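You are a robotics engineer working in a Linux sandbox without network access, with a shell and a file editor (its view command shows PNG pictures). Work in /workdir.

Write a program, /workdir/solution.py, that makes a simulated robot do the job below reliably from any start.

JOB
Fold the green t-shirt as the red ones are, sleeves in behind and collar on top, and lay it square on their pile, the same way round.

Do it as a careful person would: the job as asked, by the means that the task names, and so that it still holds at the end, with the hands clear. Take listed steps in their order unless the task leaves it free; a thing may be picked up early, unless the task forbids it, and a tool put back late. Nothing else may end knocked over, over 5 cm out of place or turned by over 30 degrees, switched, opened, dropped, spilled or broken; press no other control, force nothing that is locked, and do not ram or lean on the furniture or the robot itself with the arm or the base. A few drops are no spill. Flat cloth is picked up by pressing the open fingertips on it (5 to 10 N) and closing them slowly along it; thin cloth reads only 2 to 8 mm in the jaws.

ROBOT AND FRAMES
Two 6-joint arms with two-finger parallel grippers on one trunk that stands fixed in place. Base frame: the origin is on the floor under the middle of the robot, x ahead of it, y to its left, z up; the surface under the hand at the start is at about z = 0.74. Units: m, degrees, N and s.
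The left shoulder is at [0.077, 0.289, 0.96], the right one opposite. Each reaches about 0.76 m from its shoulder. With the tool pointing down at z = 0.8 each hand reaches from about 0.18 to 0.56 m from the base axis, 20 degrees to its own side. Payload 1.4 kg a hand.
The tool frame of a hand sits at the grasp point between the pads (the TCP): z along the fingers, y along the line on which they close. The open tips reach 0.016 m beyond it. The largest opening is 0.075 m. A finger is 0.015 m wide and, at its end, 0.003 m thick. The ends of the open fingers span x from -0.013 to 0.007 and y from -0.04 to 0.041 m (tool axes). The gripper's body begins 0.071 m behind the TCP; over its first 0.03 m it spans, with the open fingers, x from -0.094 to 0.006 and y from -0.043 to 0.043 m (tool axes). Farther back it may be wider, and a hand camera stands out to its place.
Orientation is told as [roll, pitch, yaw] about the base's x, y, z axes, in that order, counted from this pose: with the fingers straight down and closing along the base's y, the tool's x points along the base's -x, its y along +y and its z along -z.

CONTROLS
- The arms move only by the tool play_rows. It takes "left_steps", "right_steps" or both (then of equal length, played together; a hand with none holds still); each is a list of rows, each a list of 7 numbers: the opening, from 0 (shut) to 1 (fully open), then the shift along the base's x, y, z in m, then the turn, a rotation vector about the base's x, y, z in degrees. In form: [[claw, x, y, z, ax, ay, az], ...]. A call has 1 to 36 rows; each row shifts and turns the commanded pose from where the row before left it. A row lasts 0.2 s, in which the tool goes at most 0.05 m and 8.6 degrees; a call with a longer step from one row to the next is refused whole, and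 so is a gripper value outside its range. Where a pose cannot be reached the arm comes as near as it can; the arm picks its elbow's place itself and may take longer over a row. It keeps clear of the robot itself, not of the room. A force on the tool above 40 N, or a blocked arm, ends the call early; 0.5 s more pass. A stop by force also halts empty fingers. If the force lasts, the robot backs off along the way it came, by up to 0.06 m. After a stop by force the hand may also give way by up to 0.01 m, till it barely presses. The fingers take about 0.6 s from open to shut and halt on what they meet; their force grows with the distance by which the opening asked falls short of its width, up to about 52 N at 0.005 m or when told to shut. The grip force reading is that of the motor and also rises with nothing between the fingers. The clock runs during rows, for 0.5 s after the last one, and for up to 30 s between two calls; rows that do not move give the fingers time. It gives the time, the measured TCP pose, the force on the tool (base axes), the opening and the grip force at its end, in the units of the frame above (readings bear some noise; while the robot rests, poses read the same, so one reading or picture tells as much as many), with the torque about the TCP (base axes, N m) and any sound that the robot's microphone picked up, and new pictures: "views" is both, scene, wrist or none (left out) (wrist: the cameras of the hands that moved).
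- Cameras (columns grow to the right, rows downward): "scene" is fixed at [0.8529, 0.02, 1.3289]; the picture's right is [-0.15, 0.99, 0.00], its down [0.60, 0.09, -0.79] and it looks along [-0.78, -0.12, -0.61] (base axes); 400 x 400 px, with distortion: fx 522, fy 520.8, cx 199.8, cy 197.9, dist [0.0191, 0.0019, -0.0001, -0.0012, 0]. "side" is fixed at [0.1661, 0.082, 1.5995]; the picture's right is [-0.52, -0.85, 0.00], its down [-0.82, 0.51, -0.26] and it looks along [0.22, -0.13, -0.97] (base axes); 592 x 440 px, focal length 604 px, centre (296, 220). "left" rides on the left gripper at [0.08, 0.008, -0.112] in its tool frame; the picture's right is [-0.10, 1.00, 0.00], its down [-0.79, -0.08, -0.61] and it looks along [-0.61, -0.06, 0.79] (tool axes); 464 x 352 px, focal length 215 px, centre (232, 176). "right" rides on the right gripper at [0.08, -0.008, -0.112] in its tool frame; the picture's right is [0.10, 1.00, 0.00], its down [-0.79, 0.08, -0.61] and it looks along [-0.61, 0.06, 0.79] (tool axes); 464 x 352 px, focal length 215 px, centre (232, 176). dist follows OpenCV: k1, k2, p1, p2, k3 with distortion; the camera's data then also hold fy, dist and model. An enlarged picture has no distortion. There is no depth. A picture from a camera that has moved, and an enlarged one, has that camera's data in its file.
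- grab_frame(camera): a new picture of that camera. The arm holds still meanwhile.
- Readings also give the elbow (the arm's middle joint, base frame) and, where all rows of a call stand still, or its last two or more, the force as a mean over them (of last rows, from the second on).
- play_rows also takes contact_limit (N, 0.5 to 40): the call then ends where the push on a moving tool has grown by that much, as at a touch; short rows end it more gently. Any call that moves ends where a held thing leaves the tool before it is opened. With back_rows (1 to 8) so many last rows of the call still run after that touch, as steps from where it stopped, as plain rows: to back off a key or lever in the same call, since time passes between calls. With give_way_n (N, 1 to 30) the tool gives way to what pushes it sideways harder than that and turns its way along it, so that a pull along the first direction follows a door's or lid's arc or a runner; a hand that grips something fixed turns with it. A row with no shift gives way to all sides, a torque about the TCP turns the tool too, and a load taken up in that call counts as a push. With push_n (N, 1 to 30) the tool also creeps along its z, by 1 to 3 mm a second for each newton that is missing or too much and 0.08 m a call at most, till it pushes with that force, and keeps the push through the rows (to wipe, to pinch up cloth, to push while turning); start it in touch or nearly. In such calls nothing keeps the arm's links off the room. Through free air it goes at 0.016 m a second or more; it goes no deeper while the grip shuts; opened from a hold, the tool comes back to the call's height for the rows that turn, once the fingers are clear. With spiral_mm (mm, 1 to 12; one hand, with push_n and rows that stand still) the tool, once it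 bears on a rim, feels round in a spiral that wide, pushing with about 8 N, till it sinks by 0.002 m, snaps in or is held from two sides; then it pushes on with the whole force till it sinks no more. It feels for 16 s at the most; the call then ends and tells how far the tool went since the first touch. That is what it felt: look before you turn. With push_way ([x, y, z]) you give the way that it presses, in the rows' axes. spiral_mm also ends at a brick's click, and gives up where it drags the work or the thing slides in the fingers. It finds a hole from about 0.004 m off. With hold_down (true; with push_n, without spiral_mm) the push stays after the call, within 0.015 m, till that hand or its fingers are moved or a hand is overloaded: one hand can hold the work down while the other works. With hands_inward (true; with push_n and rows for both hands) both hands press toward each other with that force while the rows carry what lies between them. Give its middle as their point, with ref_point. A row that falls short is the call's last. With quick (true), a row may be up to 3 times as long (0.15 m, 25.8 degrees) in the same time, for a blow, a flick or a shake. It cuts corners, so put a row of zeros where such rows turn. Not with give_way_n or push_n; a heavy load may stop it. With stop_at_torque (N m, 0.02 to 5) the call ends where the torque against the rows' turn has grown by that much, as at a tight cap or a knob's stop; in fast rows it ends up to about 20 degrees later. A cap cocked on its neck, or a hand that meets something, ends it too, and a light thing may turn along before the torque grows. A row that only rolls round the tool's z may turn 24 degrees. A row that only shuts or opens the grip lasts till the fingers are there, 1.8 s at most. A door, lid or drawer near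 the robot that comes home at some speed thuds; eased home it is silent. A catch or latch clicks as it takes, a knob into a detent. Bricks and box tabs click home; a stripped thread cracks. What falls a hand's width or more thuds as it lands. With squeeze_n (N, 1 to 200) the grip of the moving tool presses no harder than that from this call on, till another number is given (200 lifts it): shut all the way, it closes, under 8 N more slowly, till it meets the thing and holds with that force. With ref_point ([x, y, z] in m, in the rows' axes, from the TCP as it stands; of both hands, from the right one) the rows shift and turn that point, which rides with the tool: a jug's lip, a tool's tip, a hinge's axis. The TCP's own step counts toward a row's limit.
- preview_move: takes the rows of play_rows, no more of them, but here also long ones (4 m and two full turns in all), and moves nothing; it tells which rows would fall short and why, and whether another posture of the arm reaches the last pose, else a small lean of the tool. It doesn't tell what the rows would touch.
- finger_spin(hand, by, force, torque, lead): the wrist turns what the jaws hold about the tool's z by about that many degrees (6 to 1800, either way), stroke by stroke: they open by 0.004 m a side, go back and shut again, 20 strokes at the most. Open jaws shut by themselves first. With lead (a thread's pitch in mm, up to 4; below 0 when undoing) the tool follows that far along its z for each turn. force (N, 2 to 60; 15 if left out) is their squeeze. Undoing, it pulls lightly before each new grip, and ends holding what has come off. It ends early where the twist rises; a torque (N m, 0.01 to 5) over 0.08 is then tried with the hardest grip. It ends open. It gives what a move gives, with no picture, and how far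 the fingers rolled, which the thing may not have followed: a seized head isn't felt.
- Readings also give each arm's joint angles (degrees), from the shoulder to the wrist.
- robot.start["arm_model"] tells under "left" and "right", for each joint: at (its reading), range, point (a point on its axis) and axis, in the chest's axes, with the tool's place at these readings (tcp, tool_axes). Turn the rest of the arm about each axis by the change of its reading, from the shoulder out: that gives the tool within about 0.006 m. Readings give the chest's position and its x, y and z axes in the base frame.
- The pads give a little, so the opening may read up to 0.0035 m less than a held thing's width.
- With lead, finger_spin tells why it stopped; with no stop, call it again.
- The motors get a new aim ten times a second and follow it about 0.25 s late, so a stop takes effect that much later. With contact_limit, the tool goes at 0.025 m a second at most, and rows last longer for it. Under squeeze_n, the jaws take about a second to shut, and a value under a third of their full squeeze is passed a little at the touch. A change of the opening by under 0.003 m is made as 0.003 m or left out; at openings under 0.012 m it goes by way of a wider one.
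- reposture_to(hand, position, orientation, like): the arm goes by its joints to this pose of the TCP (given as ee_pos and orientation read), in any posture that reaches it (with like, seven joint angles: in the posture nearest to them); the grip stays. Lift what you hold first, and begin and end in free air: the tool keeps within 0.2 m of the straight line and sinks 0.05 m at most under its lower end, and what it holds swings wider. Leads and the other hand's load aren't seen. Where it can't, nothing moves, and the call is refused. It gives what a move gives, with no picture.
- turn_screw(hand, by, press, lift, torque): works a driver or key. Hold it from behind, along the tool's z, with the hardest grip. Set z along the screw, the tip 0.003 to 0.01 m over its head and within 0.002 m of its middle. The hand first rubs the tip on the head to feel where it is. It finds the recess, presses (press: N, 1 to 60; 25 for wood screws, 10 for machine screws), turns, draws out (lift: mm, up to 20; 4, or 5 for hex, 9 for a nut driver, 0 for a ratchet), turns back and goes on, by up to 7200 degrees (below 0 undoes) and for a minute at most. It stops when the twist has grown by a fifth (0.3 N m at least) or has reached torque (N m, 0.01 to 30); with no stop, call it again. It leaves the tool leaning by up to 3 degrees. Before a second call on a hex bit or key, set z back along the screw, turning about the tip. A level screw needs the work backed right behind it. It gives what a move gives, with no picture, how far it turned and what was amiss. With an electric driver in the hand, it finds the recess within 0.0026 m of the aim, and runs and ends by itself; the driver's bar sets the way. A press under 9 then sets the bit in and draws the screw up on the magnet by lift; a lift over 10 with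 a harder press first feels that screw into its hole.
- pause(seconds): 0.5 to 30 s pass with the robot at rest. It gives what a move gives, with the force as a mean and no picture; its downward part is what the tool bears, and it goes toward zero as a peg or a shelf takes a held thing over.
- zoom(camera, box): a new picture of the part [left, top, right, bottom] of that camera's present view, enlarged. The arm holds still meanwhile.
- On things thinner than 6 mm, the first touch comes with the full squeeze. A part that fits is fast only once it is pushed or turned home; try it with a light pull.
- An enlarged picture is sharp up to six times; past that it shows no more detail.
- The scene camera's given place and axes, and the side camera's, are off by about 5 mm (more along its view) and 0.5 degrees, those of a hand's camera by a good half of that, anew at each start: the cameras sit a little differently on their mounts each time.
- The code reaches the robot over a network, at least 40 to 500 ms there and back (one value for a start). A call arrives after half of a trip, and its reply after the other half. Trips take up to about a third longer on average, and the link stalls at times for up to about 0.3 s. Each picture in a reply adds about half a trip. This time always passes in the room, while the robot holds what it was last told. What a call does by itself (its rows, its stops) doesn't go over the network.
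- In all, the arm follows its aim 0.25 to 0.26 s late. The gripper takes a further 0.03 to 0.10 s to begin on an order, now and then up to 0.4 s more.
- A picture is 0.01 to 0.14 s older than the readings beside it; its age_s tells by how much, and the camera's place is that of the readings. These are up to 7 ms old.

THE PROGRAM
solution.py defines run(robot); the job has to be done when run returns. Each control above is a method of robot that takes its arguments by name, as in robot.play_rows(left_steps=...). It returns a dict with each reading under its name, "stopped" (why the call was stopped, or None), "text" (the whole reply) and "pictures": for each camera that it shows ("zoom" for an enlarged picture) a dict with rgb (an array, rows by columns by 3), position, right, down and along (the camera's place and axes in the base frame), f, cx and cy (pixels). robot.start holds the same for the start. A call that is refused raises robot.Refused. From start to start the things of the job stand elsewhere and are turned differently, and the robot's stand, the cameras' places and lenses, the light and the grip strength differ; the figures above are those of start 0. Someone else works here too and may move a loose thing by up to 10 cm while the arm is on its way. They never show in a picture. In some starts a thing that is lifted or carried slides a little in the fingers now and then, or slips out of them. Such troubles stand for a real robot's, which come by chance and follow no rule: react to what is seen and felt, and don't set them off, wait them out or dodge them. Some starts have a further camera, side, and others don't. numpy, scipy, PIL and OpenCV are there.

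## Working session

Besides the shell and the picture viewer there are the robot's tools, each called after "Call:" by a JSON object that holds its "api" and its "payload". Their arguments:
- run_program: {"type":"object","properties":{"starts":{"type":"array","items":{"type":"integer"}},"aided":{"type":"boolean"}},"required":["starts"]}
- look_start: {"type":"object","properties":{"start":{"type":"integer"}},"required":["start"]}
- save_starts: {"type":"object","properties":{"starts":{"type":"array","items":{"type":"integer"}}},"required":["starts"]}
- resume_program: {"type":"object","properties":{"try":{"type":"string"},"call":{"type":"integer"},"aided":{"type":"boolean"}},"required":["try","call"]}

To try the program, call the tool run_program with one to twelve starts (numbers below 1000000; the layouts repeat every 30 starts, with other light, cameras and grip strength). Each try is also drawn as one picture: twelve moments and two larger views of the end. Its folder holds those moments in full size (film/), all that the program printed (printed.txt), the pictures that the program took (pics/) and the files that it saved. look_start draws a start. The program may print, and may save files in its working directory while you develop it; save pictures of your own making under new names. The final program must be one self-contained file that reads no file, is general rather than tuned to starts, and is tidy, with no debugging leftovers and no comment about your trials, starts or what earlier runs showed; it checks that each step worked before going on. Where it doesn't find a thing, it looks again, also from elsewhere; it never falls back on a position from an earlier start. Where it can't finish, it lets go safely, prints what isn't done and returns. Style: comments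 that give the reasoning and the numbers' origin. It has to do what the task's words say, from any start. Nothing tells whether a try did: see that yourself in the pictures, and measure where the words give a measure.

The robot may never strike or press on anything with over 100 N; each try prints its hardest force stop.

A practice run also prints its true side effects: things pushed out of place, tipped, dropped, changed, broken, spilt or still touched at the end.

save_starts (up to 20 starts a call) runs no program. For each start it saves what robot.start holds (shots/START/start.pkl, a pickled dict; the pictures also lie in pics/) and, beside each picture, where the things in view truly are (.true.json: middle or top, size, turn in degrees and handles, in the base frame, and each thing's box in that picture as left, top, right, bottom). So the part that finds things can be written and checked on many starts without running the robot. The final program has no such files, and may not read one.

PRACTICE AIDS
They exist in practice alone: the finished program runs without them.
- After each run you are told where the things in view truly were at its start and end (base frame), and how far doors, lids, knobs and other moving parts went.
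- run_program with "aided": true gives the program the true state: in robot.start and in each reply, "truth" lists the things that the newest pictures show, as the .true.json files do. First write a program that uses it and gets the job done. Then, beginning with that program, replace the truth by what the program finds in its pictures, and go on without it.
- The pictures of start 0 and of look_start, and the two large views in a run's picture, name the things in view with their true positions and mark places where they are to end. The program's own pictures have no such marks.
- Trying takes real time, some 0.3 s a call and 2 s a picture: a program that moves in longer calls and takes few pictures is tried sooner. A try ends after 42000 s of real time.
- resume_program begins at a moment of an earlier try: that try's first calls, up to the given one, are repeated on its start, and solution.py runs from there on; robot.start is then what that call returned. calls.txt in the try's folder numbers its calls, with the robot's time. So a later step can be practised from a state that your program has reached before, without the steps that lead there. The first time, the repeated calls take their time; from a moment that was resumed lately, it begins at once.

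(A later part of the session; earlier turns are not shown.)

```bash
cd /workdir; sed -n 1,420p src/f_job.py
```

```text
# ---------------------------------------------------------------- the job

NEAREST = 0.27      # closer to the robot than this, a hand at the table would meet its platform
INSET = 0.021       # a corner is pinched this far inside its tip, where it is wider than the jaws
EDGE_OPENING = 0.55     # 41 mm: one finger lands beside the edge and pushes all its layers into the jaws
FOLD_LINE = 0.088   # the side folds lie this far from the middle
STRIP_WIDTH = 0.189 # between the two side folds, with the cloth that their rounded edges take up
SLEEVE_ROOT = np.array([0.362, 0.155])      # just inside the shoulder's edge, in line with the side seam
FOLDED = np.array([0.229, 0.189])           # a folded red shirt, from its fold to its collar's tips and across
SIGNS = ((1, "+"), (-1, "-"))
FOLDED_AFTER = ("half", "across", "pile", "nudge")      # the steps after which the shirt is folded up
UNFOLDED = "isn't folded and on the pile"
CHEST = np.array([-0.042, -0.012])          # where its print shows, from its middle
SEAT = np.array([0.004, -0.003])            # where its middle shows on the pile, whose Box lacks the collars' fine tips
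HITCH = np.array([0.012, 0.02])             # the folded shirt is drawn this far inside a corner of its fold
# Arcs for folding: the way gone and the height, as shares of the whole way. A side comes
# down early and is drawn flat; the collar's end stays up, or it would drag the rest along.
FLAP_ARC = [(0.07, 0.2), (0.2, 0.34), (0.38, 0.4), (0.58, 0.32), (0.76, 0.16), (0.9, 0.04), (1, 0)]
HALF_ARC = [((1 - math.cos(a)) / 2, 0.225 * math.sin(a)) for a in np.radians([30, 60, 90, 120, 150, 180])]


class Lay:
    """A way to lay the shirt down, as measured in top views: u runs from the held edge along the cloth, v to the left.
    The cloth hangs `drop` from hands that are `span` apart, the right one `lead` ahead, and comes to lie
    within the outline `cloth`. `needs` is what the next steps must get at: one of the hands, at one of the places,
    so far from its shoulder. `firm` says how bad it is if cloth hangs over the table's edge."""

    def __init__(self, drop, span, cloth, needs, lead=0, firm=0.3):
        self.drop, self.span, self.cloth, self.needs, self.lead, self.firm = drop, span, cloth, needs, lead, firm

    def site(self, table, pile):
        """The best place and turn for this lay, and how far its needs fall short there. Each bound costs the square
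        of what it is passed by; where all can be kept, the lay is straight ahead and close to the robot."""
        x, y, yaw = (g.ravel() for g in np.meshgrid(np.arange(NEAREST, 0.4, 0.005), np.arange(-0.35, 0.35, 0.01), np.arange(-50, 51, 2)))
        along = np.c_[np.cos(np.radians(yaw)), np.sin(np.radians(yaw))]
        centre = np.c_[x + self.span / 2 * np.abs(along[:, 1]), y]

        def place(u, v):
            return centre + u * along + v * turned(along, 90)

        def over(length):
            return length.clip(0)**2

        def stretch(hand, point, most):
            return over(norm(point - SHOULDER[hand][:2]) - most) + over(NEAREST - point[:, 0])

        cloth = np.array([place(*p) for p in np.linspace(self.cloth, np.roll(self.cloth, 1, 0), 3, endpoint=False).reshape(-1, 2)])
        to_pile = -pile.depth(cloth).max(0)
        # The left hand has to keep 17 cm beside the right arm when both pinch next.
        left, right = (place(*places[0]) - SHOULDER["right"][:2] for _, places, _ in self.needs[:2])
        faults = over(0.17 - (left * turned(unit(right), 90)).sum(1)) + over(0.03 - to_pile) + self.firm / 10 * over(-table.depth(cloth).min(0))
        faults += sum(np.min([stretch(hand, place(*p), most) for hand in hands for p in places], 0) for hands, places, most in self.needs)
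        run = sum(stretch(hand, place(self.drop, side * self.span / 2), 0.75) for hand, side in SIDE.items())
        k = (faults + 0.1 * run + 0.02 * over(0.105 - to_pile) + 1e-5 * (x + 3 * y**2 + (yaw / 30)**2)).argmin()
        return Box(centre[k], float(yaw[k]), (0, 0)), math.sqrt(faults[k])


# A hand pinches up to 0.66 m from its shoulder and lets go up to 0.75 m from it; 4 cm are kept to spare. Where
# the fingers must close one way, the place given is that of the wrist, 12 cm behind the tilted tips.
LAYS = {"spread": Lay(0.33, 0.48, [(-0.025, 0.26), (0.29, 0.1), (0.25, -0.26), (-0.025, -0.26)],
                      [(["left"], [(0.27, 0.08)], 0.62), (["right"], [(0.23, -0.18)], 0.62)]),
        "hem": Lay(0.42, 0.27, [(-0.03, 0.15), (0.335, 0.236), (0.43, 0), (0.335, -0.236), (-0.03, -0.15)],
                   [(["left"], [(-0.01, -0.14)], 0.62), (["right"], [(0.305, -0.21)], 0.62)]),
        "side": Lay(0.42, 0.33, [(0, 0.26), (0.3, 0.26), (0.44, -0.16), (0.17, -0.26), (0, -0.2)],
                    [(["left"], [(0.155, 0.195)], 0.5), (["right"], [(0.3, -0.15)], 0.62)], lead=0.06),
        "over": Lay(0.33, 0.35, [(-0.025, 0.21), (0.1, 0.26), (0.24, 0.21), (0.33, -0.14), (0.1, -0.26), (-0.025, -0.21)],
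                    [(HANDS, [(0.195, 0.185)], 0.62), (HANDS, [(0.315, -0.105)], 0.62),
                     (["left"], [(0.01, -0.09), (0.16, -0.09)], 0.55), (["right"], [(0.01, -0.32), (0.16, -0.32)], 0.55),
                     (["left"], [(0.01, 0.11)], 0.71), (["right"], [(0.01, 0.11)], 0.71)], firm=10)}


class Lane(Box):
    """The hands' way for a Lay whose held edge is to end at `centre`, with the cloth toward `yaw` from it."""

    def __init__(self, centre, yaw, lay):
        super().__init__(centre, yaw, (0, 0))
        self.lay, self.runs = lay, dict.fromkeys(HANDS, lay.drop + 0.06)

    def line(self, gone, width):
        """The point midway between the hands, and how far their line is turned because one has a shorter run."""
        left, right = (min(self.runs[hand], (self.lay.drop + 0.06) * (1 - gone)) for hand in HANDS)
        return self.world([(left + right) / 2, 0]), math.degrees(math.atan2(right - left, width))

    def stations(self, points, span):
        """From the points up to the top, and from there down, for hands `span` apart."""
        start, across = (points["left"] + points["right"]) / 2, points["left"] - points["right"]
        lead, high = self.lay.lead, self.lay.drop + 0.035
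        width = math.sqrt(max(span**2 - lead**2, 0.01))
        square = wrap(self.yaw + 90 - heading(across))
        peak, fan = self.line(0, width)
        up, down = {}, {}
        for hand, side in SIDE.items():
            def station(centre, fan, z, share, width, slope):
                (along, rise), turn = way(slope), (square + fan) * share
                ahead = -side * lead / 2 * share * at(-along * way(self.yaw), rise)
                return at(centre + side * width / 2 * way(heading(across) + turn), TABLE + z) + ahead, turn, UPRIGHT
            up[hand] = [(at(points[hand], TABLE + 0.06), 0, UPRIGHT),
                        station(start + 0.25 * (peak - start), fan, 0.17, 0.4, min(norm(across), width), 90),
                        station(start + 0.65 * (peak - start), fan, 0.1 + 0.55 * high, 0.85, width - 0.03, 90),
                        station(peak, fan, high, 1, width + 0.015, 90)]
            down[hand] = [station(*self.line(gone, width), 0.009 + (high - 0.009) * left, 1, width + more, slope)
                          for gone, left, more, slope in ((0.05, 0.88, 0.012, 90), (0.25, 0.66, 0.012, 75), (0.5, 0.42, 0.012, 55),
                                                          (0.75, 0.2, 0.008, 35), (0.9, 0.06, 0.003, 15), (1, 0, -0.002, 0))]
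        return up, down

    def shorten(self, rig, points, span):
        """Takes as much off each hand's run as its arm is too short for, with a centimetre to spare."""
        while min(self.runs.values()) > 0.2:
            short = {hand for wide in (span, span + 0.06) for hand, up in self.stations(points, wide)[0].items()
                     if rig.reach(hand, up[-1][0] + at(0.01 * way(self.yaw), 0), self.yaw) is None}
            if not short:
                break
            self.runs = {hand: min(run - 0.01 * (hand in short), self.runs[OTHER[hand]] + 0.11) for hand, run in self.runs.items()}


class Flap:
    """A Grip on an edge that is to be folded over to `end`. On the way the hand turns by `turn`
    and its tips swing back by `lean`; with `stroke` it draws the cloth flat as it leaves."""

    def __init__(self, grip, end, turn=0, lean=0, stroke=False):
        self.grip, self.end, self.turn, self.lean, self.stroke = grip, end, turn, lean, stroke


def mirrored(edge, xy, along, slack, height):
    """Where a point beyond the far fold belongs once that is made; `edge` is the near fold. It is
    drawn taut `along` the fold, and left short by `slack` so as not to drag the shirt."""
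    u, v = edge.local(xy)
    return at(edge.world([u + along, 2 * STRIP_WIDTH - v + slack]), TABLE + height)


def axle_for(hitch):
    """Cloth drawn by one point follows as a trailer does: there is a point beyond its
    middle that only ever moves toward the hitch. For a flat load their distances from
    the middle multiply to the square of the load's mean radius, here 78 mm."""
    middle = np.array([0.012, 0])      # the sleeves lie toward the collar
    return middle - unit(hitch - middle) * 0.078**2 / norm(hitch - middle)


def trailed(box, hitch, pull):
    """Where a Box comes to lie when its hitch is drawn straight on by `pull`."""
    rod = hitch - axle_for(hitch)
    off = math.radians(wrap(box.yaw + heading(rod) - heading(pull)))
    yaw = box.yaw + math.degrees(2 * math.atan(math.tan(off / 2) * math.exp(-norm(pull) / norm(rod))) - off)
    return Box(box.world(hitch) + pull - turned(hitch, yaw), yaw, box.size)


class Job(Bench):
    def __init__(self, robot):
        super().__init__(robot)
        self.history = []       # the steps done so far
        self.undone = UNFOLDED  # what is still wrong with the shirt, or None

    def lay_out(self):
        """Chooses the ground for each lay."""
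        self.look_round()
        self.sites = {}
        for name, lay in LAYS.items():
            self.sites[name], short = lay.site(self.table, self.pile)
            trace("site", name, self.sites[name].centre, self.sites[name].yaw, round(short, 3))
            if short > 0.06:
                raise Trouble("too little of the table is within both arms' reach")
        self.touch_table(HANDS)
        self.bare_pile = self.pile      # as it was last seen without the green shirt
        self.history.append("start")

    def corner_grip(self, tip, yaw=None, stray=90, opening=OPENING):
        """A grip just inside a corner. After a miss the jaws go wider and close another way."""
        inward, _ = self.top.inward(tip)
        yaw = (heading(inward) if yaw is None else yaw) + (0, 45, -45, 90)[self.misses % 4]
        xy = tip + (INSET + 0.003 * min(self.misses, 2)) * inward
        return Grip(xy, yaw, stray, self.ground(xy), min(0.65, opening + 0.1 * self.misses))

    def ground(self, xy):
        return PILE_TOP if self.pile.depth(xy) > -0.02 else TABLE

    def lay(self, spots, points, span, lane):
        """Lifts the held cloth, draws it taut and lays it toward the robot, so that the table drags it flat."""
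        rig = self.rig
        up, down = lane.stations(points, span)
        self.carry(spots, up, 0.3)
        for _ in range(6):
            told, got = (norm(rig.tip("left", q["left"]) - rig.tip("right", q["right"]))
                         for q in (rig.aim, {hand: rig.posture(hand) for hand in HANDS}))
            trace("stretch", round(told, 3), round(got, 3), [float(rig.width(h)) for h in HANDS])
            span += 0.03
            wider = {hand: way[-1:] for hand, way in lane.stations(points, span)[0].items()}
            if told - got > 0.02 or not all(rig.holds(hand) and self.route(spots[hand], wider[hand])[0] is not None for hand in HANDS):
                break
            self.carry(spots, wider, 0.15)
        taut = lane.stations(points, got)[1]
        if all(q is not None for hand in HANDS for q in self.route(spots[hand], taut[hand])):
            down = taut
        self.carry(spots, down, 0.24)
        self.let_go(spots, down, -0.012 * way(lane.yaw))

    def lanes(self, name, points, span):
        """The Lane at the site of a lay, and one a little farther out."""
        site = self.sites[name]
        for more in (0, 0.025):
            lane = Lane(site.world([more, 0]), site.yaw, LAYS[name])
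            lane.shorten(self.rig, points, span)
            trace("lane", lane.centre, lane.yaw, {h: round(r, 2) for h, r in lane.runs.items()})
            yield lane

    def pinch_and_lay(self, name, grips, span):
        points = {hand: grip.xy for hand, grip in grips.items()}
        for lane in self.lanes(name, points, span):
            up, down = lane.stations(points, span)
            spots = self.plan(grips, {hand: up[hand] + down[hand] for hand in HANDS})
            if spots:
                self.pinch(spots)
                self.lay(spots, points, span, lane)
                return True
        trace("no plan", points)
        return False

    def tips(self, lie):
        """Places to hang the shirt from, best first. A sleeve is best of all."""
        top, last = self.top, self.last()
        reach = norm(top.rim - top.grid.xy[top.shirt].mean(0))
        tips = top.rim[[k for k in np.argsort(-reach) if reach[k] >= np.roll(reach, 8 - k)[:17].max()]]
        if last in FOLDED_AFTER and top.printed.any():
            # By its fold, where the print is, the shirt would stay folded.
            tips = tips[np.argsort(-norm(tips - top.grid.xy[top.printed].mean(0)))]
        elif last != "start":
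            # The near tips were held last and would give the same lay again; the far ones hung lowest.
            tips = tips[np.argsort(-self.site().local(tips)[:, 0])]
        # Of the sleeves, the one on the right as seen from the front leads to the shirt's lying face up.
        sleeves = [lie.sleeve_tip(side) for side, sign in (SIGNS[::-1] if lie.print_shows() > 0.001 else SIGNS)
                   if lie.merit > 0.5 and lie.shows("sleeve" + sign, "shoulder" + sign) > 0.5]
        if last == "strip":
            sleeves = [top.rim.mean(0) + 0.1 * way(self.site().yaw - 90)]     # they lie on top, halfway to the collar
        tips = [tip for tip in sleeves if tip is not None] + list(tips)
        # Every second time that this hasn't led on to folding, the next tip has its turn.
        vain = list(itertools.takewhile("over".__ne__, reversed(self.history))).count("spread")
        return np.roll(tips, -(vain // 2 % 3 + self.misses // 2), axis=0)

    def trail(self, tips):
        """Hangs the shirt from a tip and trails it out on the table, toward the right. Gives the trail's direction, and
        the right hand's Spot, as that keeps hold of the tip; the left hand serves where only it gets there, and lets go."""
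        site = self.sites["spread"]
        far, *ends = site.world([[0.25, 0.11], *([u, -0.27] for u in (0.03, 0.06, 0.09, 0.12))])
        near = SHOULDER["right"][:2] + 0.62 * unit(far - SHOULDER["right"][:2])
        holding, laying = (0.42, 0.3, 0.21, 0.15, 0.1), (0.42, 0.3, 0.19, 0.09, 0.012)
        ways = [("right", far, ends[0], holding),
                ("left", far, next((p for p in ends if self.table.depth(p) > 0.04), ends[-1]), laying),
                ("right", near, ends[0], holding)]
        for (hand, high, end, heights), tip in [pair for some in (tips[:1], tips[1:3], tips[3:]) for pair in itertools.product(ways, some)]:
            grip = self.corner_grip(tip)
            up = [at(grip.xy, grip.z + 0.08), at((grip.xy + high) / 2, TABLE + 0.3), at(high, TABLE + 0.53)]
            down = [at(high + (end - high) * gone, TABLE + z) for gone, z in zip((0.1, 0.25, 0.5, 0.75, 1), heights)]
            # High up the tips have to point outward. They swing out early, so that the elbow needn't straighten and brake.
            up, down = ([(p, 0, np.interp(p[2] - TABLE, [0.12, 0.3, 0.53], [0, 48, 92]) * unit((p - SHOULDER[hand])[:2])) for p in points] for points in (up, down))
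            spots = self.plan({hand: grip}, {hand: up + down})
            if spots:
                break
        else:
            raise Trouble("the shirt lies out of reach")
        self.pinch(spots)
        self.carry(spots, {hand: up}, 0.27)
        self.carry(spots, {hand: down}, 0.27)
        if hand == "left":
            self.let_go(spots, {hand: down}, 0.012 * unit(end - high))
        return Box(end, heading(end - high), (0, 0)), {} if hand == "left" else spots

    def spread(self, tips):
        """Trails the shirt out by a tip, takes what hung lowest too and lays it down by both.
        Below a sleeve hangs the other sleeve or the opposite hem corner, and both lay the shirt open."""
        trail, held = self.trail(tips)
        ground = Box(trail.world([-0.31, 0]), trail.yaw, (0.38, 0.26)) if held else Box(trail.world([-0.23, 0]), trail.yaw, (0.54, 0.26))
        for self.misses in range(3):
            top = self.look(area(ground), ["left"] if held else HANDS, tag="trail", whole=not held)
            if held and not self.rig.holds("right") or not len(top.rim):
                raise Trouble("the shirt has slipped out")
            rim = trail.local(top.rim)
            low = top.rim[(norm(rim) * (rim[:, 0] < 0)).argmax()]
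            grips = {"left": self.corner_grip(low)} | ({} if held else {"right": self.corner_grip(top.rim[norm(top.rim - low).argmax()])})
            points = {"right": trail.centre} | {hand: grip.xy for hand, grip in grips.items()}
            span = min(0.42, norm(low - points["right"]))
            lane = next(self.lanes("spread", points, span))
            spots = self.plan(grips, {hand: lane.stations(points, span)[0][hand][:1] for hand in grips})
            if not spots:
                break
            try:
                self.pinch(spots)
            except Miss as miss:
                trace("MISS", miss)
                continue
            self.lay(held | spots, points, span, lane)
            return True
        raise Trouble("the shirt's other end can't be taken")

    def lay_by_side(self, lie):
        """Lays the shirt across, with its collar to the right, by the hem corner and the sleeve of one side.
        The sleeve's tip may leave a pleat across the chest, and is far to reach; its root is the other choice."""
        found = []
        for side, sign in SIGNS:
            place = SLEEVE_ROOT * [1, side]
            fit = lie.near(place)
            # Where a lay has left a pleat across the chest, each end needs its own fit.
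            upper = fit if self.last() in ("hem", "side") and fit.share > 0.52 else lie
            hem, tip = lie.hem_corner(side), upper.sleeve_tip(side)
            if hem is None or tip is None or lie.shows("side" + sign) < 0.2:
                continue
            # With the collar to the right, side 1 is the far one; brought near, it turns the shirt over.
            face_up = (lie.print_shows() > 0.001) != (side > 0)
            if upper.shows("sleeve" + sign) + upper.shows("shoulder" + sign, "neck" + sign) > 0.45 and 0.21 < norm(hem - tip) < 0.42:
                bad = max(self.top.inward(hem)[1], self.top.inward(tip)[1]) - face_up
                found.append((bad, hem, self.corner_grip(tip), 0.325))
                if fit.share > 0.6:
                    root = Grip(fit.world(place), fit.yaw + 90 + 28 * side, 45, opening=EDGE_OPENING)
                    found.append((bad + 0.3 * (-1)**self.repeats("side"), hem, root, 0.335))
        for bad, hem, grip, span in sorted(found, key=lambda option: option[0]):
            trace("side", round(bad, 2), hem, grip.xy, span)
            grips = {"left": self.corner_grip(hem, heading(grip.xy - hem), opening=EDGE_OPENING), "right": grip}
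            if self.pinch_and_lay("side", grips, span):
                return True
        return False

    def lay_by_hem(self, lie):
        corners = [lie.hem_corner(side) for side in (1, -1)]
        if any(p is None for p in corners) or lie.shows("hem+", "hem-") + lie.shows("side+", "side-") < 0.7:
            return False
        # With side 1 in the left hand, the shirt comes down with the same face up.
        pairs = (corners, corners[::-1]) if lie.print_shows() > 0.001 else (corners[::-1], corners)
        along = heading(corners[0] - corners[1])
        return any(self.pinch_and_lay("hem", {hand: self.corner_grip(corner, along, opening=EDGE_OPENING) for hand, corner in zip(HANDS, pair)}, 0.27)
                   for pair in pairs if pair[0][1] > pair[1][1] - 0.1)

    def turn_over(self, lie):
        """Turns the face-up shirt over by one of its fold lines, so that the side beyond falls on its back."""
        places = {"left": np.array([0.016, FOLD_LINE + 0.022]), "right": np.array([0.382, FOLD_LINE + 0.005])}
        if abs(wrap(lie.yaw + 90 - self.sites["side"].yaw)) > 35 or lie.print_shows() < 0.001:
            return False
        fits = {hand: lie.near(place) for hand, place in places.items()}
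        points = {hand: fits[hand].world(place) for hand, place in places.items()}
        span = norm(points["left"] - points["right"])
        trace("turn_over?", round(lie.print_shows(), 4), [round(float(f.share), 2) for f in fits.values()], round(span, 3), points)
        if min(fit.share for fit in fits.values()) < 0.78 or span < 0.27:
            return False
        # The hem is open. One finger goes down beside it, so that front and back are both pushed into
        # the jaws, where they read 3 mm or more; the front alone reads 2 mm.
        grips = {"left": Grip(points["left"], fits["left"].yaw + 90, 15, opening=EDGE_OPENING, least=0.0026 if self.misses < 2 else 0.001),
                 "right": Grip(points["right"], fits["right"].yaw, 90)}
        return self.pinch_and_lay("over", grips, 0.345)

    def fold(self, flaps, arc):
        """Carries Flaps (hand -> Flap) over an arc and lets them go. The arc is given as
        pairs of the way gone and the height, both as shares of the whole way."""
        grips = {hand: flap.grip for hand, flap in flaps.items()}
        chords = {hand: flap.end[:2] - flap.grip.xy for hand, flap in flaps.items()}
        travel = unit(sum(chords.values()))

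        def arcs(starts):
            return {hand: [(at(starts[hand].xy + chords[hand] * gone, TABLE + (flap.end[2] - TABLE) * min(1, 0.4 + 2 * gone) + norm(chords[hand]) * high),
                            flap.turn * min(1, gone * 1.2), flap.grip.tilt * way(flap.grip.yaw) - travel * flap.lean * max(0, gone * 1.5 - 0.5))
                           for gone, high in arc]
                    for hand, flap in flaps.items()}
        spots = self.plan(grips, arcs(grips))
        if not spots:
            trace("no plan", {h: g.xy for h, g in grips.items()})
            return False
        self.pinch(spots)
        stations = arcs(spots)
        if any(q is None for hand, spot in spots.items() for q in self.route(spot, stations[hand])):
            stations = arcs(grips)
        self.carry(spots, stations, 0.14)
        trace("folded", {h: (self.rig.tip(h), flaps[h].end, float(self.rig.width(h))) for h in spots})
        snap(self.rig, "fold", ("scene", "side") + tuple(spots))
        self.let_go(spots, stations, 0.03 * travel, [hand for hand, flap in flaps.items() if flap.stroke])
        return True

    def near_fold(self, lie):
        """The line of the first fold, as a Box with its origin at the hem; None if it isn't there or isn't straight."""
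        rim = lie.local(self.top.rim)
        near = rim[(turned(self.top.normals, -lie.yaw)[:, 1] < -0.9) & (rim[:, 0] > 0.04) & (rim[:, 0] < 0.37) & (rim[:, 1] < 0)]
        if len(near) < 40 or abs(wrap(lie.yaw + 90 - self.site().yaw)) > 30:
            return None
        slope, offset = np.polyfit(*near.T, 1)
        rough = np.std(near[:, 1] - offset - slope * near[:, 0])
        trace("near fold", round(offset, 3), round(offset + 0.4 * slope, 3), "rough", round(rough, 4))
        if rough > 0.005 or max(abs(offset + FOLD_LINE), abs(offset + 0.4 * slope + FOLD_LINE)) > 0.03:
            return None
        return Box(lie.world([0, offset]), lie.yaw + math.degrees(math.atan(slope)), (0, 0))

    def hem_flap(self, edge, corner):
        """The far hem corner, taken by its side seam."""
        grip = Grip(corner.world([0.02, -0.016 - 0.003 * min(self.misses, 2)]), corner.yaw, 45, opening=EDGE_OPENING)
        return Flap(grip, mirrored(edge, grip.xy, -0.004, 0.005, 0.015), lean=40)

    def fold_far_side(self, lie):
        """Folds the far side and its sleeve onto the back, square to the near fold. Each is held by an edge, and
        the hand turns as that edge has to: the sleeve would otherwise go on pointing away, and end doubled back.
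        Where only one arm reaches that far, it takes the sleeve and leaves the hem corner for the next step."""
        edge, tip = self.near_fold(lie), lie.sleeve_tip(1)
        if edge is None or tip is None:
            return False
        hem = self.hem_flap(edge, Box(lie.near(HEM_CORNER).world(HEM_CORNER), lie.yaw, (0, 0)))
        sleeve, flaps = Box(tip, lie.near(SLEEVE_TIP).yaw, (0, 0)), []
        cuff, shoulder = unit(CUFF - SLEEVE_TIP), unit(SHOULDER_SEAM - SLEEVE_TIP)
        for along, inward in ((cuff, shoulder), (shoulder, cuff)):
            xy, yaw = sleeve.world(0.018 * along + (0.013 + 0.003 * min(self.misses, 2)) * inward), sleeve.yaw + heading(along)
            flaps.append(Flap(Grip(xy, yaw, 30, opening=EDGE_OPENING, strict=0), mirrored(edge, xy, 0.004, 0.018, 0.025),
                              turn=2 * wrap(edge.yaw - yaw, 180), stroke=True))
        choices = [{"left": hem, "right": flap} for flap in flaps] + [{hand: flap} for flap in flaps for hand in HANDS]
        return any(self.fold(choice, FLAP_ARC) for choice in choices)

    def fold_hem_corner(self, strip):
        """Folds in the far hem corner, if that still stands out from the strip."""
        edge = self.near_fold(Box(strip.world([0, FOLD_LINE] - strip.size / 2), strip.yaw, (0, 0)))
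        if edge is None:
            return False
        rim = edge.local(self.top.rim)
        corner = rim[(rim @ [-0.6, 1]).argmax()]
        trace("hem corner", corner)
        if corner[0] > 0.05 or corner[1] < STRIP_WIDTH + 0.02:
            return False
        flap = self.hem_flap(edge, Box(edge.world(corner), edge.yaw, (0, 0)))
```

```bash
cd /workdir; sed -n 420,730p src/f_job.py
```

```text
        flap = self.hem_flap(edge, Box(edge.world(corner), edge.yaw, (0, 0)))
        return any(self.fold({hand: flap}, FLAP_ARC) for hand in HANDS)

    def outline_box(self, yaw):
        """The rectangle that the folded shirt fills, turned about `yaw`; None if it has no four sides."""
        top = self.top
        off = wrap(np.degrees(np.arctan2(top.normals[:, 1], top.normals[:, 0])) - yaw, 90)
        box = Box(top.rim.mean(0), yaw + off[(np.abs(off[:, None] - off) < 8).sum(1).argmax()], (0, 0))
        for _ in range(4):
            rim, out = box.local(top.rim), turned(top.normals, -box.yaw)
            sides = [rim[out @ way(90 * k) > 0.9] for k in range(4)]
            if min(map(len, sides)) < 8:
                return None
            ahead, left, behind, right = (np.median(side[:, k % 2]) for k, side in enumerate(sides))
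            # The turn that fits all four sides best.
            along, beside = np.vstack([turned(side - side.mean(0), -90 * k - 90) for k, side in enumerate(sides)]).T
            box = Box(box.world([(ahead + behind) / 2, (left + right) / 2]), box.yaw + math.degrees(along @ beside / (along @ along)),
                      (ahead - behind, left - right))
        trace("box", box.centre, round(box.yaw, 1), box.size, "out", round(-box.depth(top.rim).min(), 3), "in", round(box.depth(top.rim).max(), 3), "creases", round(top.creases(box) * 1e4, 1))
        return box

    def fold_in_half(self, strip):
        """Folds the collar's end over to the hem by its two corners. They are only 15 cm
        apart, so each hand leans toward its own side and the two pass each other."""
        rim = strip.local(self.top.rim)
        end = rim[np.abs(rim[:, 0] - strip.size[0] / 2 + 0.05) < 0.02, 1]
        apart = max(0.14, np.ptp(end) - 0.026 - 0.008 * min(self.misses, 2))
        corners = [np.array([rim[np.abs(rim[:, 1] - v + 0.004 * np.sign(v)) < 0.006, 0].max(initial=0) - 0.011, v])
                   for v in (end.min() + end.max()) / 2 + np.array([-apart, apart]) / 2]
        for pair, tilt in itertools.product((corners, corners[::-1]), (30, 36)):
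            # The hands can't turn over with the cloth, which so runs on ahead of them in a bend that takes up 9 cm.
            # Towing will shift the upper half by some 6 mm to the far side.
            flaps = {hand: Flap(Grip(strip.world(corner), strip.yaw + 90 - 90 * SIDE[hand], 15, opening=0.45, tilt=tilt),
                                at(strip.world(corner * [-1, 1] + [0.093, -0.006]), TABLE + 0.045)) for hand, corner in zip(HANDS, pair)}
            if self.fold(flaps, HALF_ARC):
                return True
        return False

    def bundle(self):
        """The shirt folded in half, as a Box from the fold to the collar's tips, whose yaw points to the collar;
        None if it isn't. Where it has been lost on the way, the print tells that yaw: it lies toward the fold."""
        top = self.top
        printed = top.grid.xy[top.printed]
        if len(printed) * top.grid.step**2 < 0.002:
            return None
        box = self.outline_box(self.pile.yaw if top.z > PILE_TOP else self.site().yaw + 90 if self.last() == "half" else
                               heading(top.grid.xy[top.shirt].mean(0) - printed.mean(0)))
        if box is None or not (0.16 < box.size[0] < 0.26 and 0.15 < box.size[1] < 0.23):
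            return None
        tips = np.percentile(box.local(top.rim)[:, 0], 98) - box.size[0] / 2
        return Box(box.world([tips / 2, 0]), wrap(box.yaw), box.size + [tips, 0])

    def look_at_pile(self):
        """Finds the pile anew. Under the green shirt only a shift of it shows, as red beyond its edges.
        A small one is the upper shirt's alone, and then the green one belongs midway between the two."""
        views = self.views_of(area(Box(self.pile.centre, self.pile.yaw, self.pile.size + 0.08)), ["right"])
        grid = Grid(self.pile.centre, 0.28, 0.002)
        top = TopView(views, grid, PILE_FACE, 2.5)
        if (self.pile.depth(grid.xy[top.shirt]) > -0.02).mean() < 0.05 if top.area else True:
            self.pile = self.bare_pile = find_pile(views, grid, PILE_FACE) or self.pile
        else:
            bare = self.bare_pile
            red = bare.local(grid.xy[cv2.morphologyEx((top.red & ~top.shirt).astype(np.uint8), cv2.MORPH_OPEN, disc(2)) > 0])
            if len(red) > 200:
                low, high = np.percentile(red, [1, 99], axis=0)
                shift = (high - bare.size / 2 - 0.004).clip(0) + (low + bare.size / 2 + 0.004).clip(None, 0)
                shift -= np.clip(shift / 2, -0.01, 0.01)
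                if norm(shift) > norm(bare.local(self.pile.centre)):
                    self.pile = Box(bare.world(shift), bare.yaw, bare.size)
        trace("pile", vars(self.pile), views=views, outline=self.pile.corners(), z=PILE_FACE)
        self.rig.block = self.pile, PILE_TOP
        return views

    def tow_path(self, bundle, hitch, straight):
        """Places and turns of the hitch that bring the folded shirt square onto the pile, the last part
        `straight`; a figure for how hard that way is on the cloth and the arm; and its sharpest pull to the side."""
        # Over a long way cloth gives in its plane, and swings into line as a trailer of half the length would.
        rod, line = 0.088, heading(hitch - axle_for(hitch))
        # The hand trails its aim and the cloth stretches, so that the aim lies a little beyond the pile's place and turn.
        goal = Box(self.pile.world(SEAT - 0.01), self.pile.yaw - 0.5, FOLDED)
        axle, first, last = hitch - rod * way(line), way(bundle.yaw + line), way(goal.yaw + line)
        end = goal.world(axle)
        a, b, t = bundle.world(axle), end - straight * last, np.linspace(0, 1, 80)[:, None]
        curves = []
        for ahead, behind in itertools.product((0.03, 0.06, 0.1, 0.15, 0.2, 0.3, 0.4), repeat=2):
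            p, q = a + ahead * first, b - behind * last
            track = (1 - t)**3 * a + 3 * t * (1 - t) * ((1 - t) * p + t * q) + t**3 * b
            facing = unit((1 - t)**2 * (p - a) + 2 * t * (1 - t) * (q - p) + t * t * (b - q))
            steer = math.degrees(math.atan(rod * (norm(np.diff(facing, axis=0)) / norm(np.diff(track, axis=0))).max()))
            places = np.vstack([track + rod * facing, end + rod * last])
            # A gentle curve is best, unless it leads more than 0.68 m from the shoulder, where the hand lies flat.
            curves.append((steer + 400 * max(0, norm(places - SHOULDER["right"][:2]).max() - 0.68), steer, places, facing))
        effort, steer, places, facing = min(curves, key=lambda curve: curve[0])
        # The arm ends at 0.76 m, and has to cut across what lies beyond.
        out = places - SHOULDER["right"][:2]
        places = places - unit(out) * (norm(out) - 0.75).clip(0)[:, None]
        turns = [wrap(heading(v) - heading(first)) for v in (*facing, last)]
        gone = np.r_[0, np.cumsum(norm(np.diff(places, axis=0)))]
        stops = np.linspace(0, gone[-1], max(4, math.ceil(gone[-1] / 0.03)) + 1)
        return np.array([np.interp(stops, gone, x) for x in places.T]).T, np.interp(stops, gone, turns), effort - 130 * straight, steer

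    def hitch_grip(self, bundle, hitch, stray=15):
        """A grip across the fold. With one finger beyond it, both halves come into the jaws; held by
        its top alone, the shirt would shear."""
        xy = bundle.world(hitch - 0.003 * min(self.misses, 2) * unit(hitch))
        return Grip(xy, bundle.yaw + 90, max(stray, 15 + 15 * min(self.misses, 2)), self.ground(xy) + 0.003, 0.6, strict=0.2)

    def onto_pile(self, bundle):
        """Tows the folded shirt by a corner of its fold over the table and up onto the pile.
        Hung from one hand it would fall into a tent, and the other hand doesn't reach that far."""
        hitch = HITCH - bundle.size / 2
        grip = self.hitch_grip(bundle, hitch)
        paths = [self.tow_path(bundle, hitch, straight) for straight in (0.2, 0.17, 0.14, 0.11, 0.08, 0.04)]
        for places, turns, effort, steer in sorted(paths, key=lambda path: path[2]):
            trace("tow", [round(path[2]) for path in paths], round(effort), round(steer), norm(places - SHOULDER["right"][:2]).max().round(2))
            to_go = np.r_[np.cumsum(norm(np.diff(places, axis=0))[::-1])[::-1], 0]
            # Drawn low over the pile's edge, the cloth would take the pile along; the last stretch flattens it again.
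            # Far out the hand lies so flat that it has to go higher too, for its camera's sake.
            heights = np.maximum.reduce([np.interp(to_go, [0, 0.03, 0.12, 0.2, 0.3, 0.4], [0.014, 0.02, 0.06, 0.06, 0.03, -0.017]) + PILE_TOP,
                                         np.interp(-self.pile.depth(places), [0.02, 0.12], [PILE_TOP + 0.042, TABLE]) * (to_go > 0.15),
                                         np.interp(norm(places - SHOULDER["right"][:2]), [0.63, 0.72], [TABLE, TABLE + 0.07])])
            heights[0] = grip.z + 0.012
            stations = {"right": [(at(xy, z), turn, UPRIGHT) for xy, z, turn in zip(places, heights, turns)]}
            spots = steer < 70 and self.plan({"right": grip}, stations)
            if spots:
                break
        else:
            trace("no plan", grip.xy)
            return False
        self.pinch(spots)
        self.carry(spots, stations, 0.12)
        snap(self.rig, "tow", ("side", "right"))
        self.let_go(spots, stations, 0.015 * way(self.pile.yaw + heading(hitch)))
        return True

    def hand_across(self, bundle):
        """Tows the folded shirt with the left hand to where the right one can take it, 0.6 m from its shoulder."""
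        hitch = HITCH - bundle.size / 2
        grip, line = self.hitch_grip(bundle, hitch), bundle.yaw + heading(hitch - axle_for(hitch))
        pulls = [SHOULDER["right"][:2] + 0.6 * way(yaw) - grip.xy for yaw in range(0, 70, 5)]
        pulls = [pull for pull in pulls if abs(wrap(heading(pull) - line)) < 45 and self.pile.depth(grip.xy + pull) < -0.06]
        for pull in sorted(pulls, key=lambda pull: self.tow_path(trailed(bundle, hitch, pull), hitch, 0.08)[2]):
            turn = wrap(trailed(bundle, hitch, pull).yaw - bundle.yaw)
            stations = {"left": [(at(grip.xy + gone * pull, TABLE + z), gone * turn, UPRIGHT) for gone, z in ((0, 0.015), (0.2, 0.025), (0.8, 0.025), (1, 0.014))]}
            spots = self.plan({"left": grip}, stations)
            if spots:
                trace("across", pull, round(turn))
                self.pinch(spots)
                self.carry(spots, stations, 0.12)
                self.let_go(spots, stations, 0.015 * unit(pull))
                return True
        return False

    def askew(self, bundle):
        """How far each corner of the folded shirt is from the pile's corner, along and across."""
        return np.abs(self.pile.local(bundle.corners()) - Box(SEAT, 0, FOLDED).corners())

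    def nudge(self, bundle):
        """Draws a corner a little way, if that sets the shirt squarer on the pile. Cloth can't be pushed, so the pull
        has to lead away from its middle. At the open end the layers may part, so that is the second choice."""
        def misfit(box):
            return (self.askew(box)**4).mean()**0.25

        options = []
        for end, side in itertools.product((-1, 1), repeat=2):
            hitch = (bundle.size / 2 - HITCH) * [end, side]
            pulls = [pull for pull in area(Box((0, 0), 0, (0.09, 0.09)), 0.0041) if pull @ way(bundle.yaw + heading(hitch)) > 0.2 * norm(pull)]
            costs = [misfit(trailed(bundle, hitch, pull)) + 0.02 * norm(pull) + 0.002 * (end > 0) for pull in pulls]
            options.append((min(costs), hitch, pulls[np.argmin(costs)]))
        for (cost, hitch, pull), stray in itertools.product(sorted(options, key=lambda option: option[0]), (15, 45)):
            if cost > misfit(bundle) - 0.002 or self.pile.depth(bundle.world(hitch)) < -0.005:
                continue
            grip, after = self.hitch_grip(bundle, hitch, stray), trailed(bundle, hitch, pull)
            # The cloth stretches by some 5 mm before it slides.
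            high = max(0.016, norm(pull) * 0.8)
            stations = {"right": [(at(grip.xy + gone * (pull + 0.005 * unit(pull)), PILE_TOP + z), gone * wrap(after.yaw - bundle.yaw), UPRIGHT)
                                  for gone, z in ((0, 0.008), (0.2, high), (0.7, high), (1, 0.013))]}
            spots = self.plan({"right": grip}, stations)
            if spots:
                trace("nudge", hitch, pull, "expect", self.pile.local(after.centre), round(wrap(after.yaw - self.pile.yaw), 1))
                self.pinch(spots)
                self.carry(spots, stations, 0.06)
                self.let_go(spots, stations, 0.01 * unit(pull))
                return True
        return False

    def fault(self, bundle):
        """What keeps the shirt on the pile from being neat, or None. The task allows 25 mm
        in size and place and 15 mm of sticking out; some of that is kept for errors of sight."""
        top = self.top
        chest = bundle.local(top.grid.xy[top.printed]).mean(0)
        creases = top.creases(Box(bundle.world([-0.03, 0]), bundle.yaw, bundle.size - [0.06, 0]))     # short of the collar's own edge
        trace("lies", self.pile.local(bundle.centre), round(wrap(bundle.yaw - self.pile.yaw), 1), bundle.size, "askew", self.askew(bundle).max().round(3),
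              "out", -bundle.depth(top.rim).min().round(3), "fill", (top.area / bundle.size.prod()).round(2), "chest", chest, "creases", round(creases * 1e4, 1))
        checks = {"isn't of the pile's size": (np.abs(bundle.size - FOLDED) > 0.023).any(),
                  "isn't square on the pile": self.askew(bundle).max() > 0.023,
                  "sticks out": bundle.depth(top.rim).min() < -0.014 or top.area < 0.88 * bundle.size.prod(),
                  "has its collar out of place": (np.abs(chest - CHEST) > [0.035, 0.025]).any(),
                  "isn't smooth": creases > 0.0003}
        return next((text for text, found in checks.items() if found), None)

    def last(self):
        return self.history[-1]

    def site(self):
        """Where the last lay was made."""
        return self.sites[next((name for name in reversed(self.history) if name in LAYS), "spread")]

    def repeats(self, name):
        """How often in a row that step has been the last."""
        return len(list(itertools.takewhile(name.__eq__, reversed(self.history))))

    def attempt(self, name, step, *things):
        """Tries a step. It is noted unless it has left the shirt as it was: if it doesn't apply or misses the cloth."""
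        done = True
        try:
            done = step(*things)
        except Miss:
            done = False
            self.misses += 1
            raise
        finally:
            if done:
                self.history.append(name)
                self.misses = 0
        return done

    def survey(self):
        """Looks at the shirt where the last step has left it, and at the height of its edges there."""
        last = self.last()
        if last in ("pile", "nudge"):
            views = self.look_at_pile()
            self.top = top = TopView(views, self.grid, PILE_TOP + 0.013)
            trace("after_" + last, views=views, outline=top.outline, z=top.z, lines=[self.pile.corners()[[0, 1, 2, 3, 0]]])
            if top.area > 0.02 and self.pile.depth(top.rim.mean(0)) > 0 and len(top.unseen()) < 5:
                return top
        site = self.site()
        middle, size, z = {"start": (site.local(self.top.outline.mean(0)), (0.3, 0.3), 0.003),
                           "over": ((0.16, 0), (0.42, 0.5), 0.003),
                           "strip": ((0.1, 0), (0.3, 0.5), 0.007),
                           "half": ((0.1, 0.1), (0.3, 0.32), 0.015),
                           "across": ((0.14, -0.05), (0.34, 0.36), 0.015),
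                           "pile": ((0.2, 0), (0.5, 0.52), 0.015)}.get(last, ((0.2, 0), (0.5, 0.52), 0.003))
        return self.look(area(Box(site.world(middle), site.yaw, size)), z=TABLE + z, tag="after_" + last)

    def advance(self, patient):
        """Looks at the shirt and does the next step; returns whether the job is over.
        As long as it is `patient`, it begins again with a shirt that hasn't come out neat."""
        if not self.history:
            self.lay_out()
        last, before, top = self.last(), self.pile, self.survey()
        if not len(top.rim):
            raise Trouble("the shirt is nowhere to be seen")
        keen = self.misses < 4
        bundle = self.bundle() if last in FOLDED_AFTER else None
        if bundle and top.z > PILE_TOP:
            self.undone = self.fault(bundle)
            trace("fault", self.undone)
            amiss = self.askew(bundle).max() > 0.018
            # A pile that has come along with the shirt would only go on doing so.
            steady = last == "pile" or norm(self.pile.centre - before.centre) < 0.012
            if amiss and keen and steady and self.repeats("nudge") < 3 and self.attempt("nudge", self.nudge, bundle):
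                return False
            if not (self.undone and patient):
                return True
        elif bundle and keen:
            self.look_at_pile()
            if self.attempt("pile", self.onto_pile, bundle) or self.repeats("across") < 2 and self.attempt("across", self.hand_across, bundle):
                return False
        self.undone = UNFOLDED
        strip = self.outline_box(self.site().yaw - 90) if last == "strip" and keen else None
        if strip and self.repeats("strip") < 3 and self.attempt("strip", self.fold_hem_corner, strip):
            return False
        if strip and strip.size[0] > 0.395 and 0.16 < strip.size[1] < 0.212 and self.attempt("half", self.fold_in_half, strip):
            return False
        lie = find_lies(top)[0]
        trace("lie", round(lie.merit, 2), round(lie.yaw), round(top.area, 3))
        steps = [("strip", self.fold_far_side)] * (last in ("over", "strip"))
        steps += [("over", self.turn_over)]
        # A step that has been repeated without laying the shirt out gives way to the next.
        steps += [("side", self.lay_by_side)] * (self.repeats("side") < 3 + int(lie.merit > 0.8))
        steps += [("hem", self.lay_by_hem)] * (self.repeats("hem") < 2)
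        if not (keen and lie.merit > 0.35 and top.area > 0.05 and any(self.attempt(name, step, lie) for name, step in steps)):
            self.attempt("spread", self.spread, self.tips(lie))
        return False


def run(robot):
    """Folding takes eight steps if all goes well. Up to the 30th a poor result is
    begun again, which leaves 15 to bring the last attempt onto the pile."""
    job, troubles = Job(robot), []
    for step in range(45):
        if overdue(job): break  # DEV
        try:
            if job.advance(patient=step < 30):
                break
            troubles = []
        except Miss as miss:
            trace("MISS", miss)
            troubles = [miss]
            if job.misses == 9:
                break
        except (Trouble, robot.Refused) as trouble:
            trace("TROUBLE", trouble)
            troubles.append(trouble)
            job.stand_back()
            if len(troubles) == 4:
                break
    trace("END", job.undone)
    if job.undone:
        print(f"Not done: the green shirt {job.undone}.", *(f"In the end, {trouble}." for trouble in troubles[-1:]))
```

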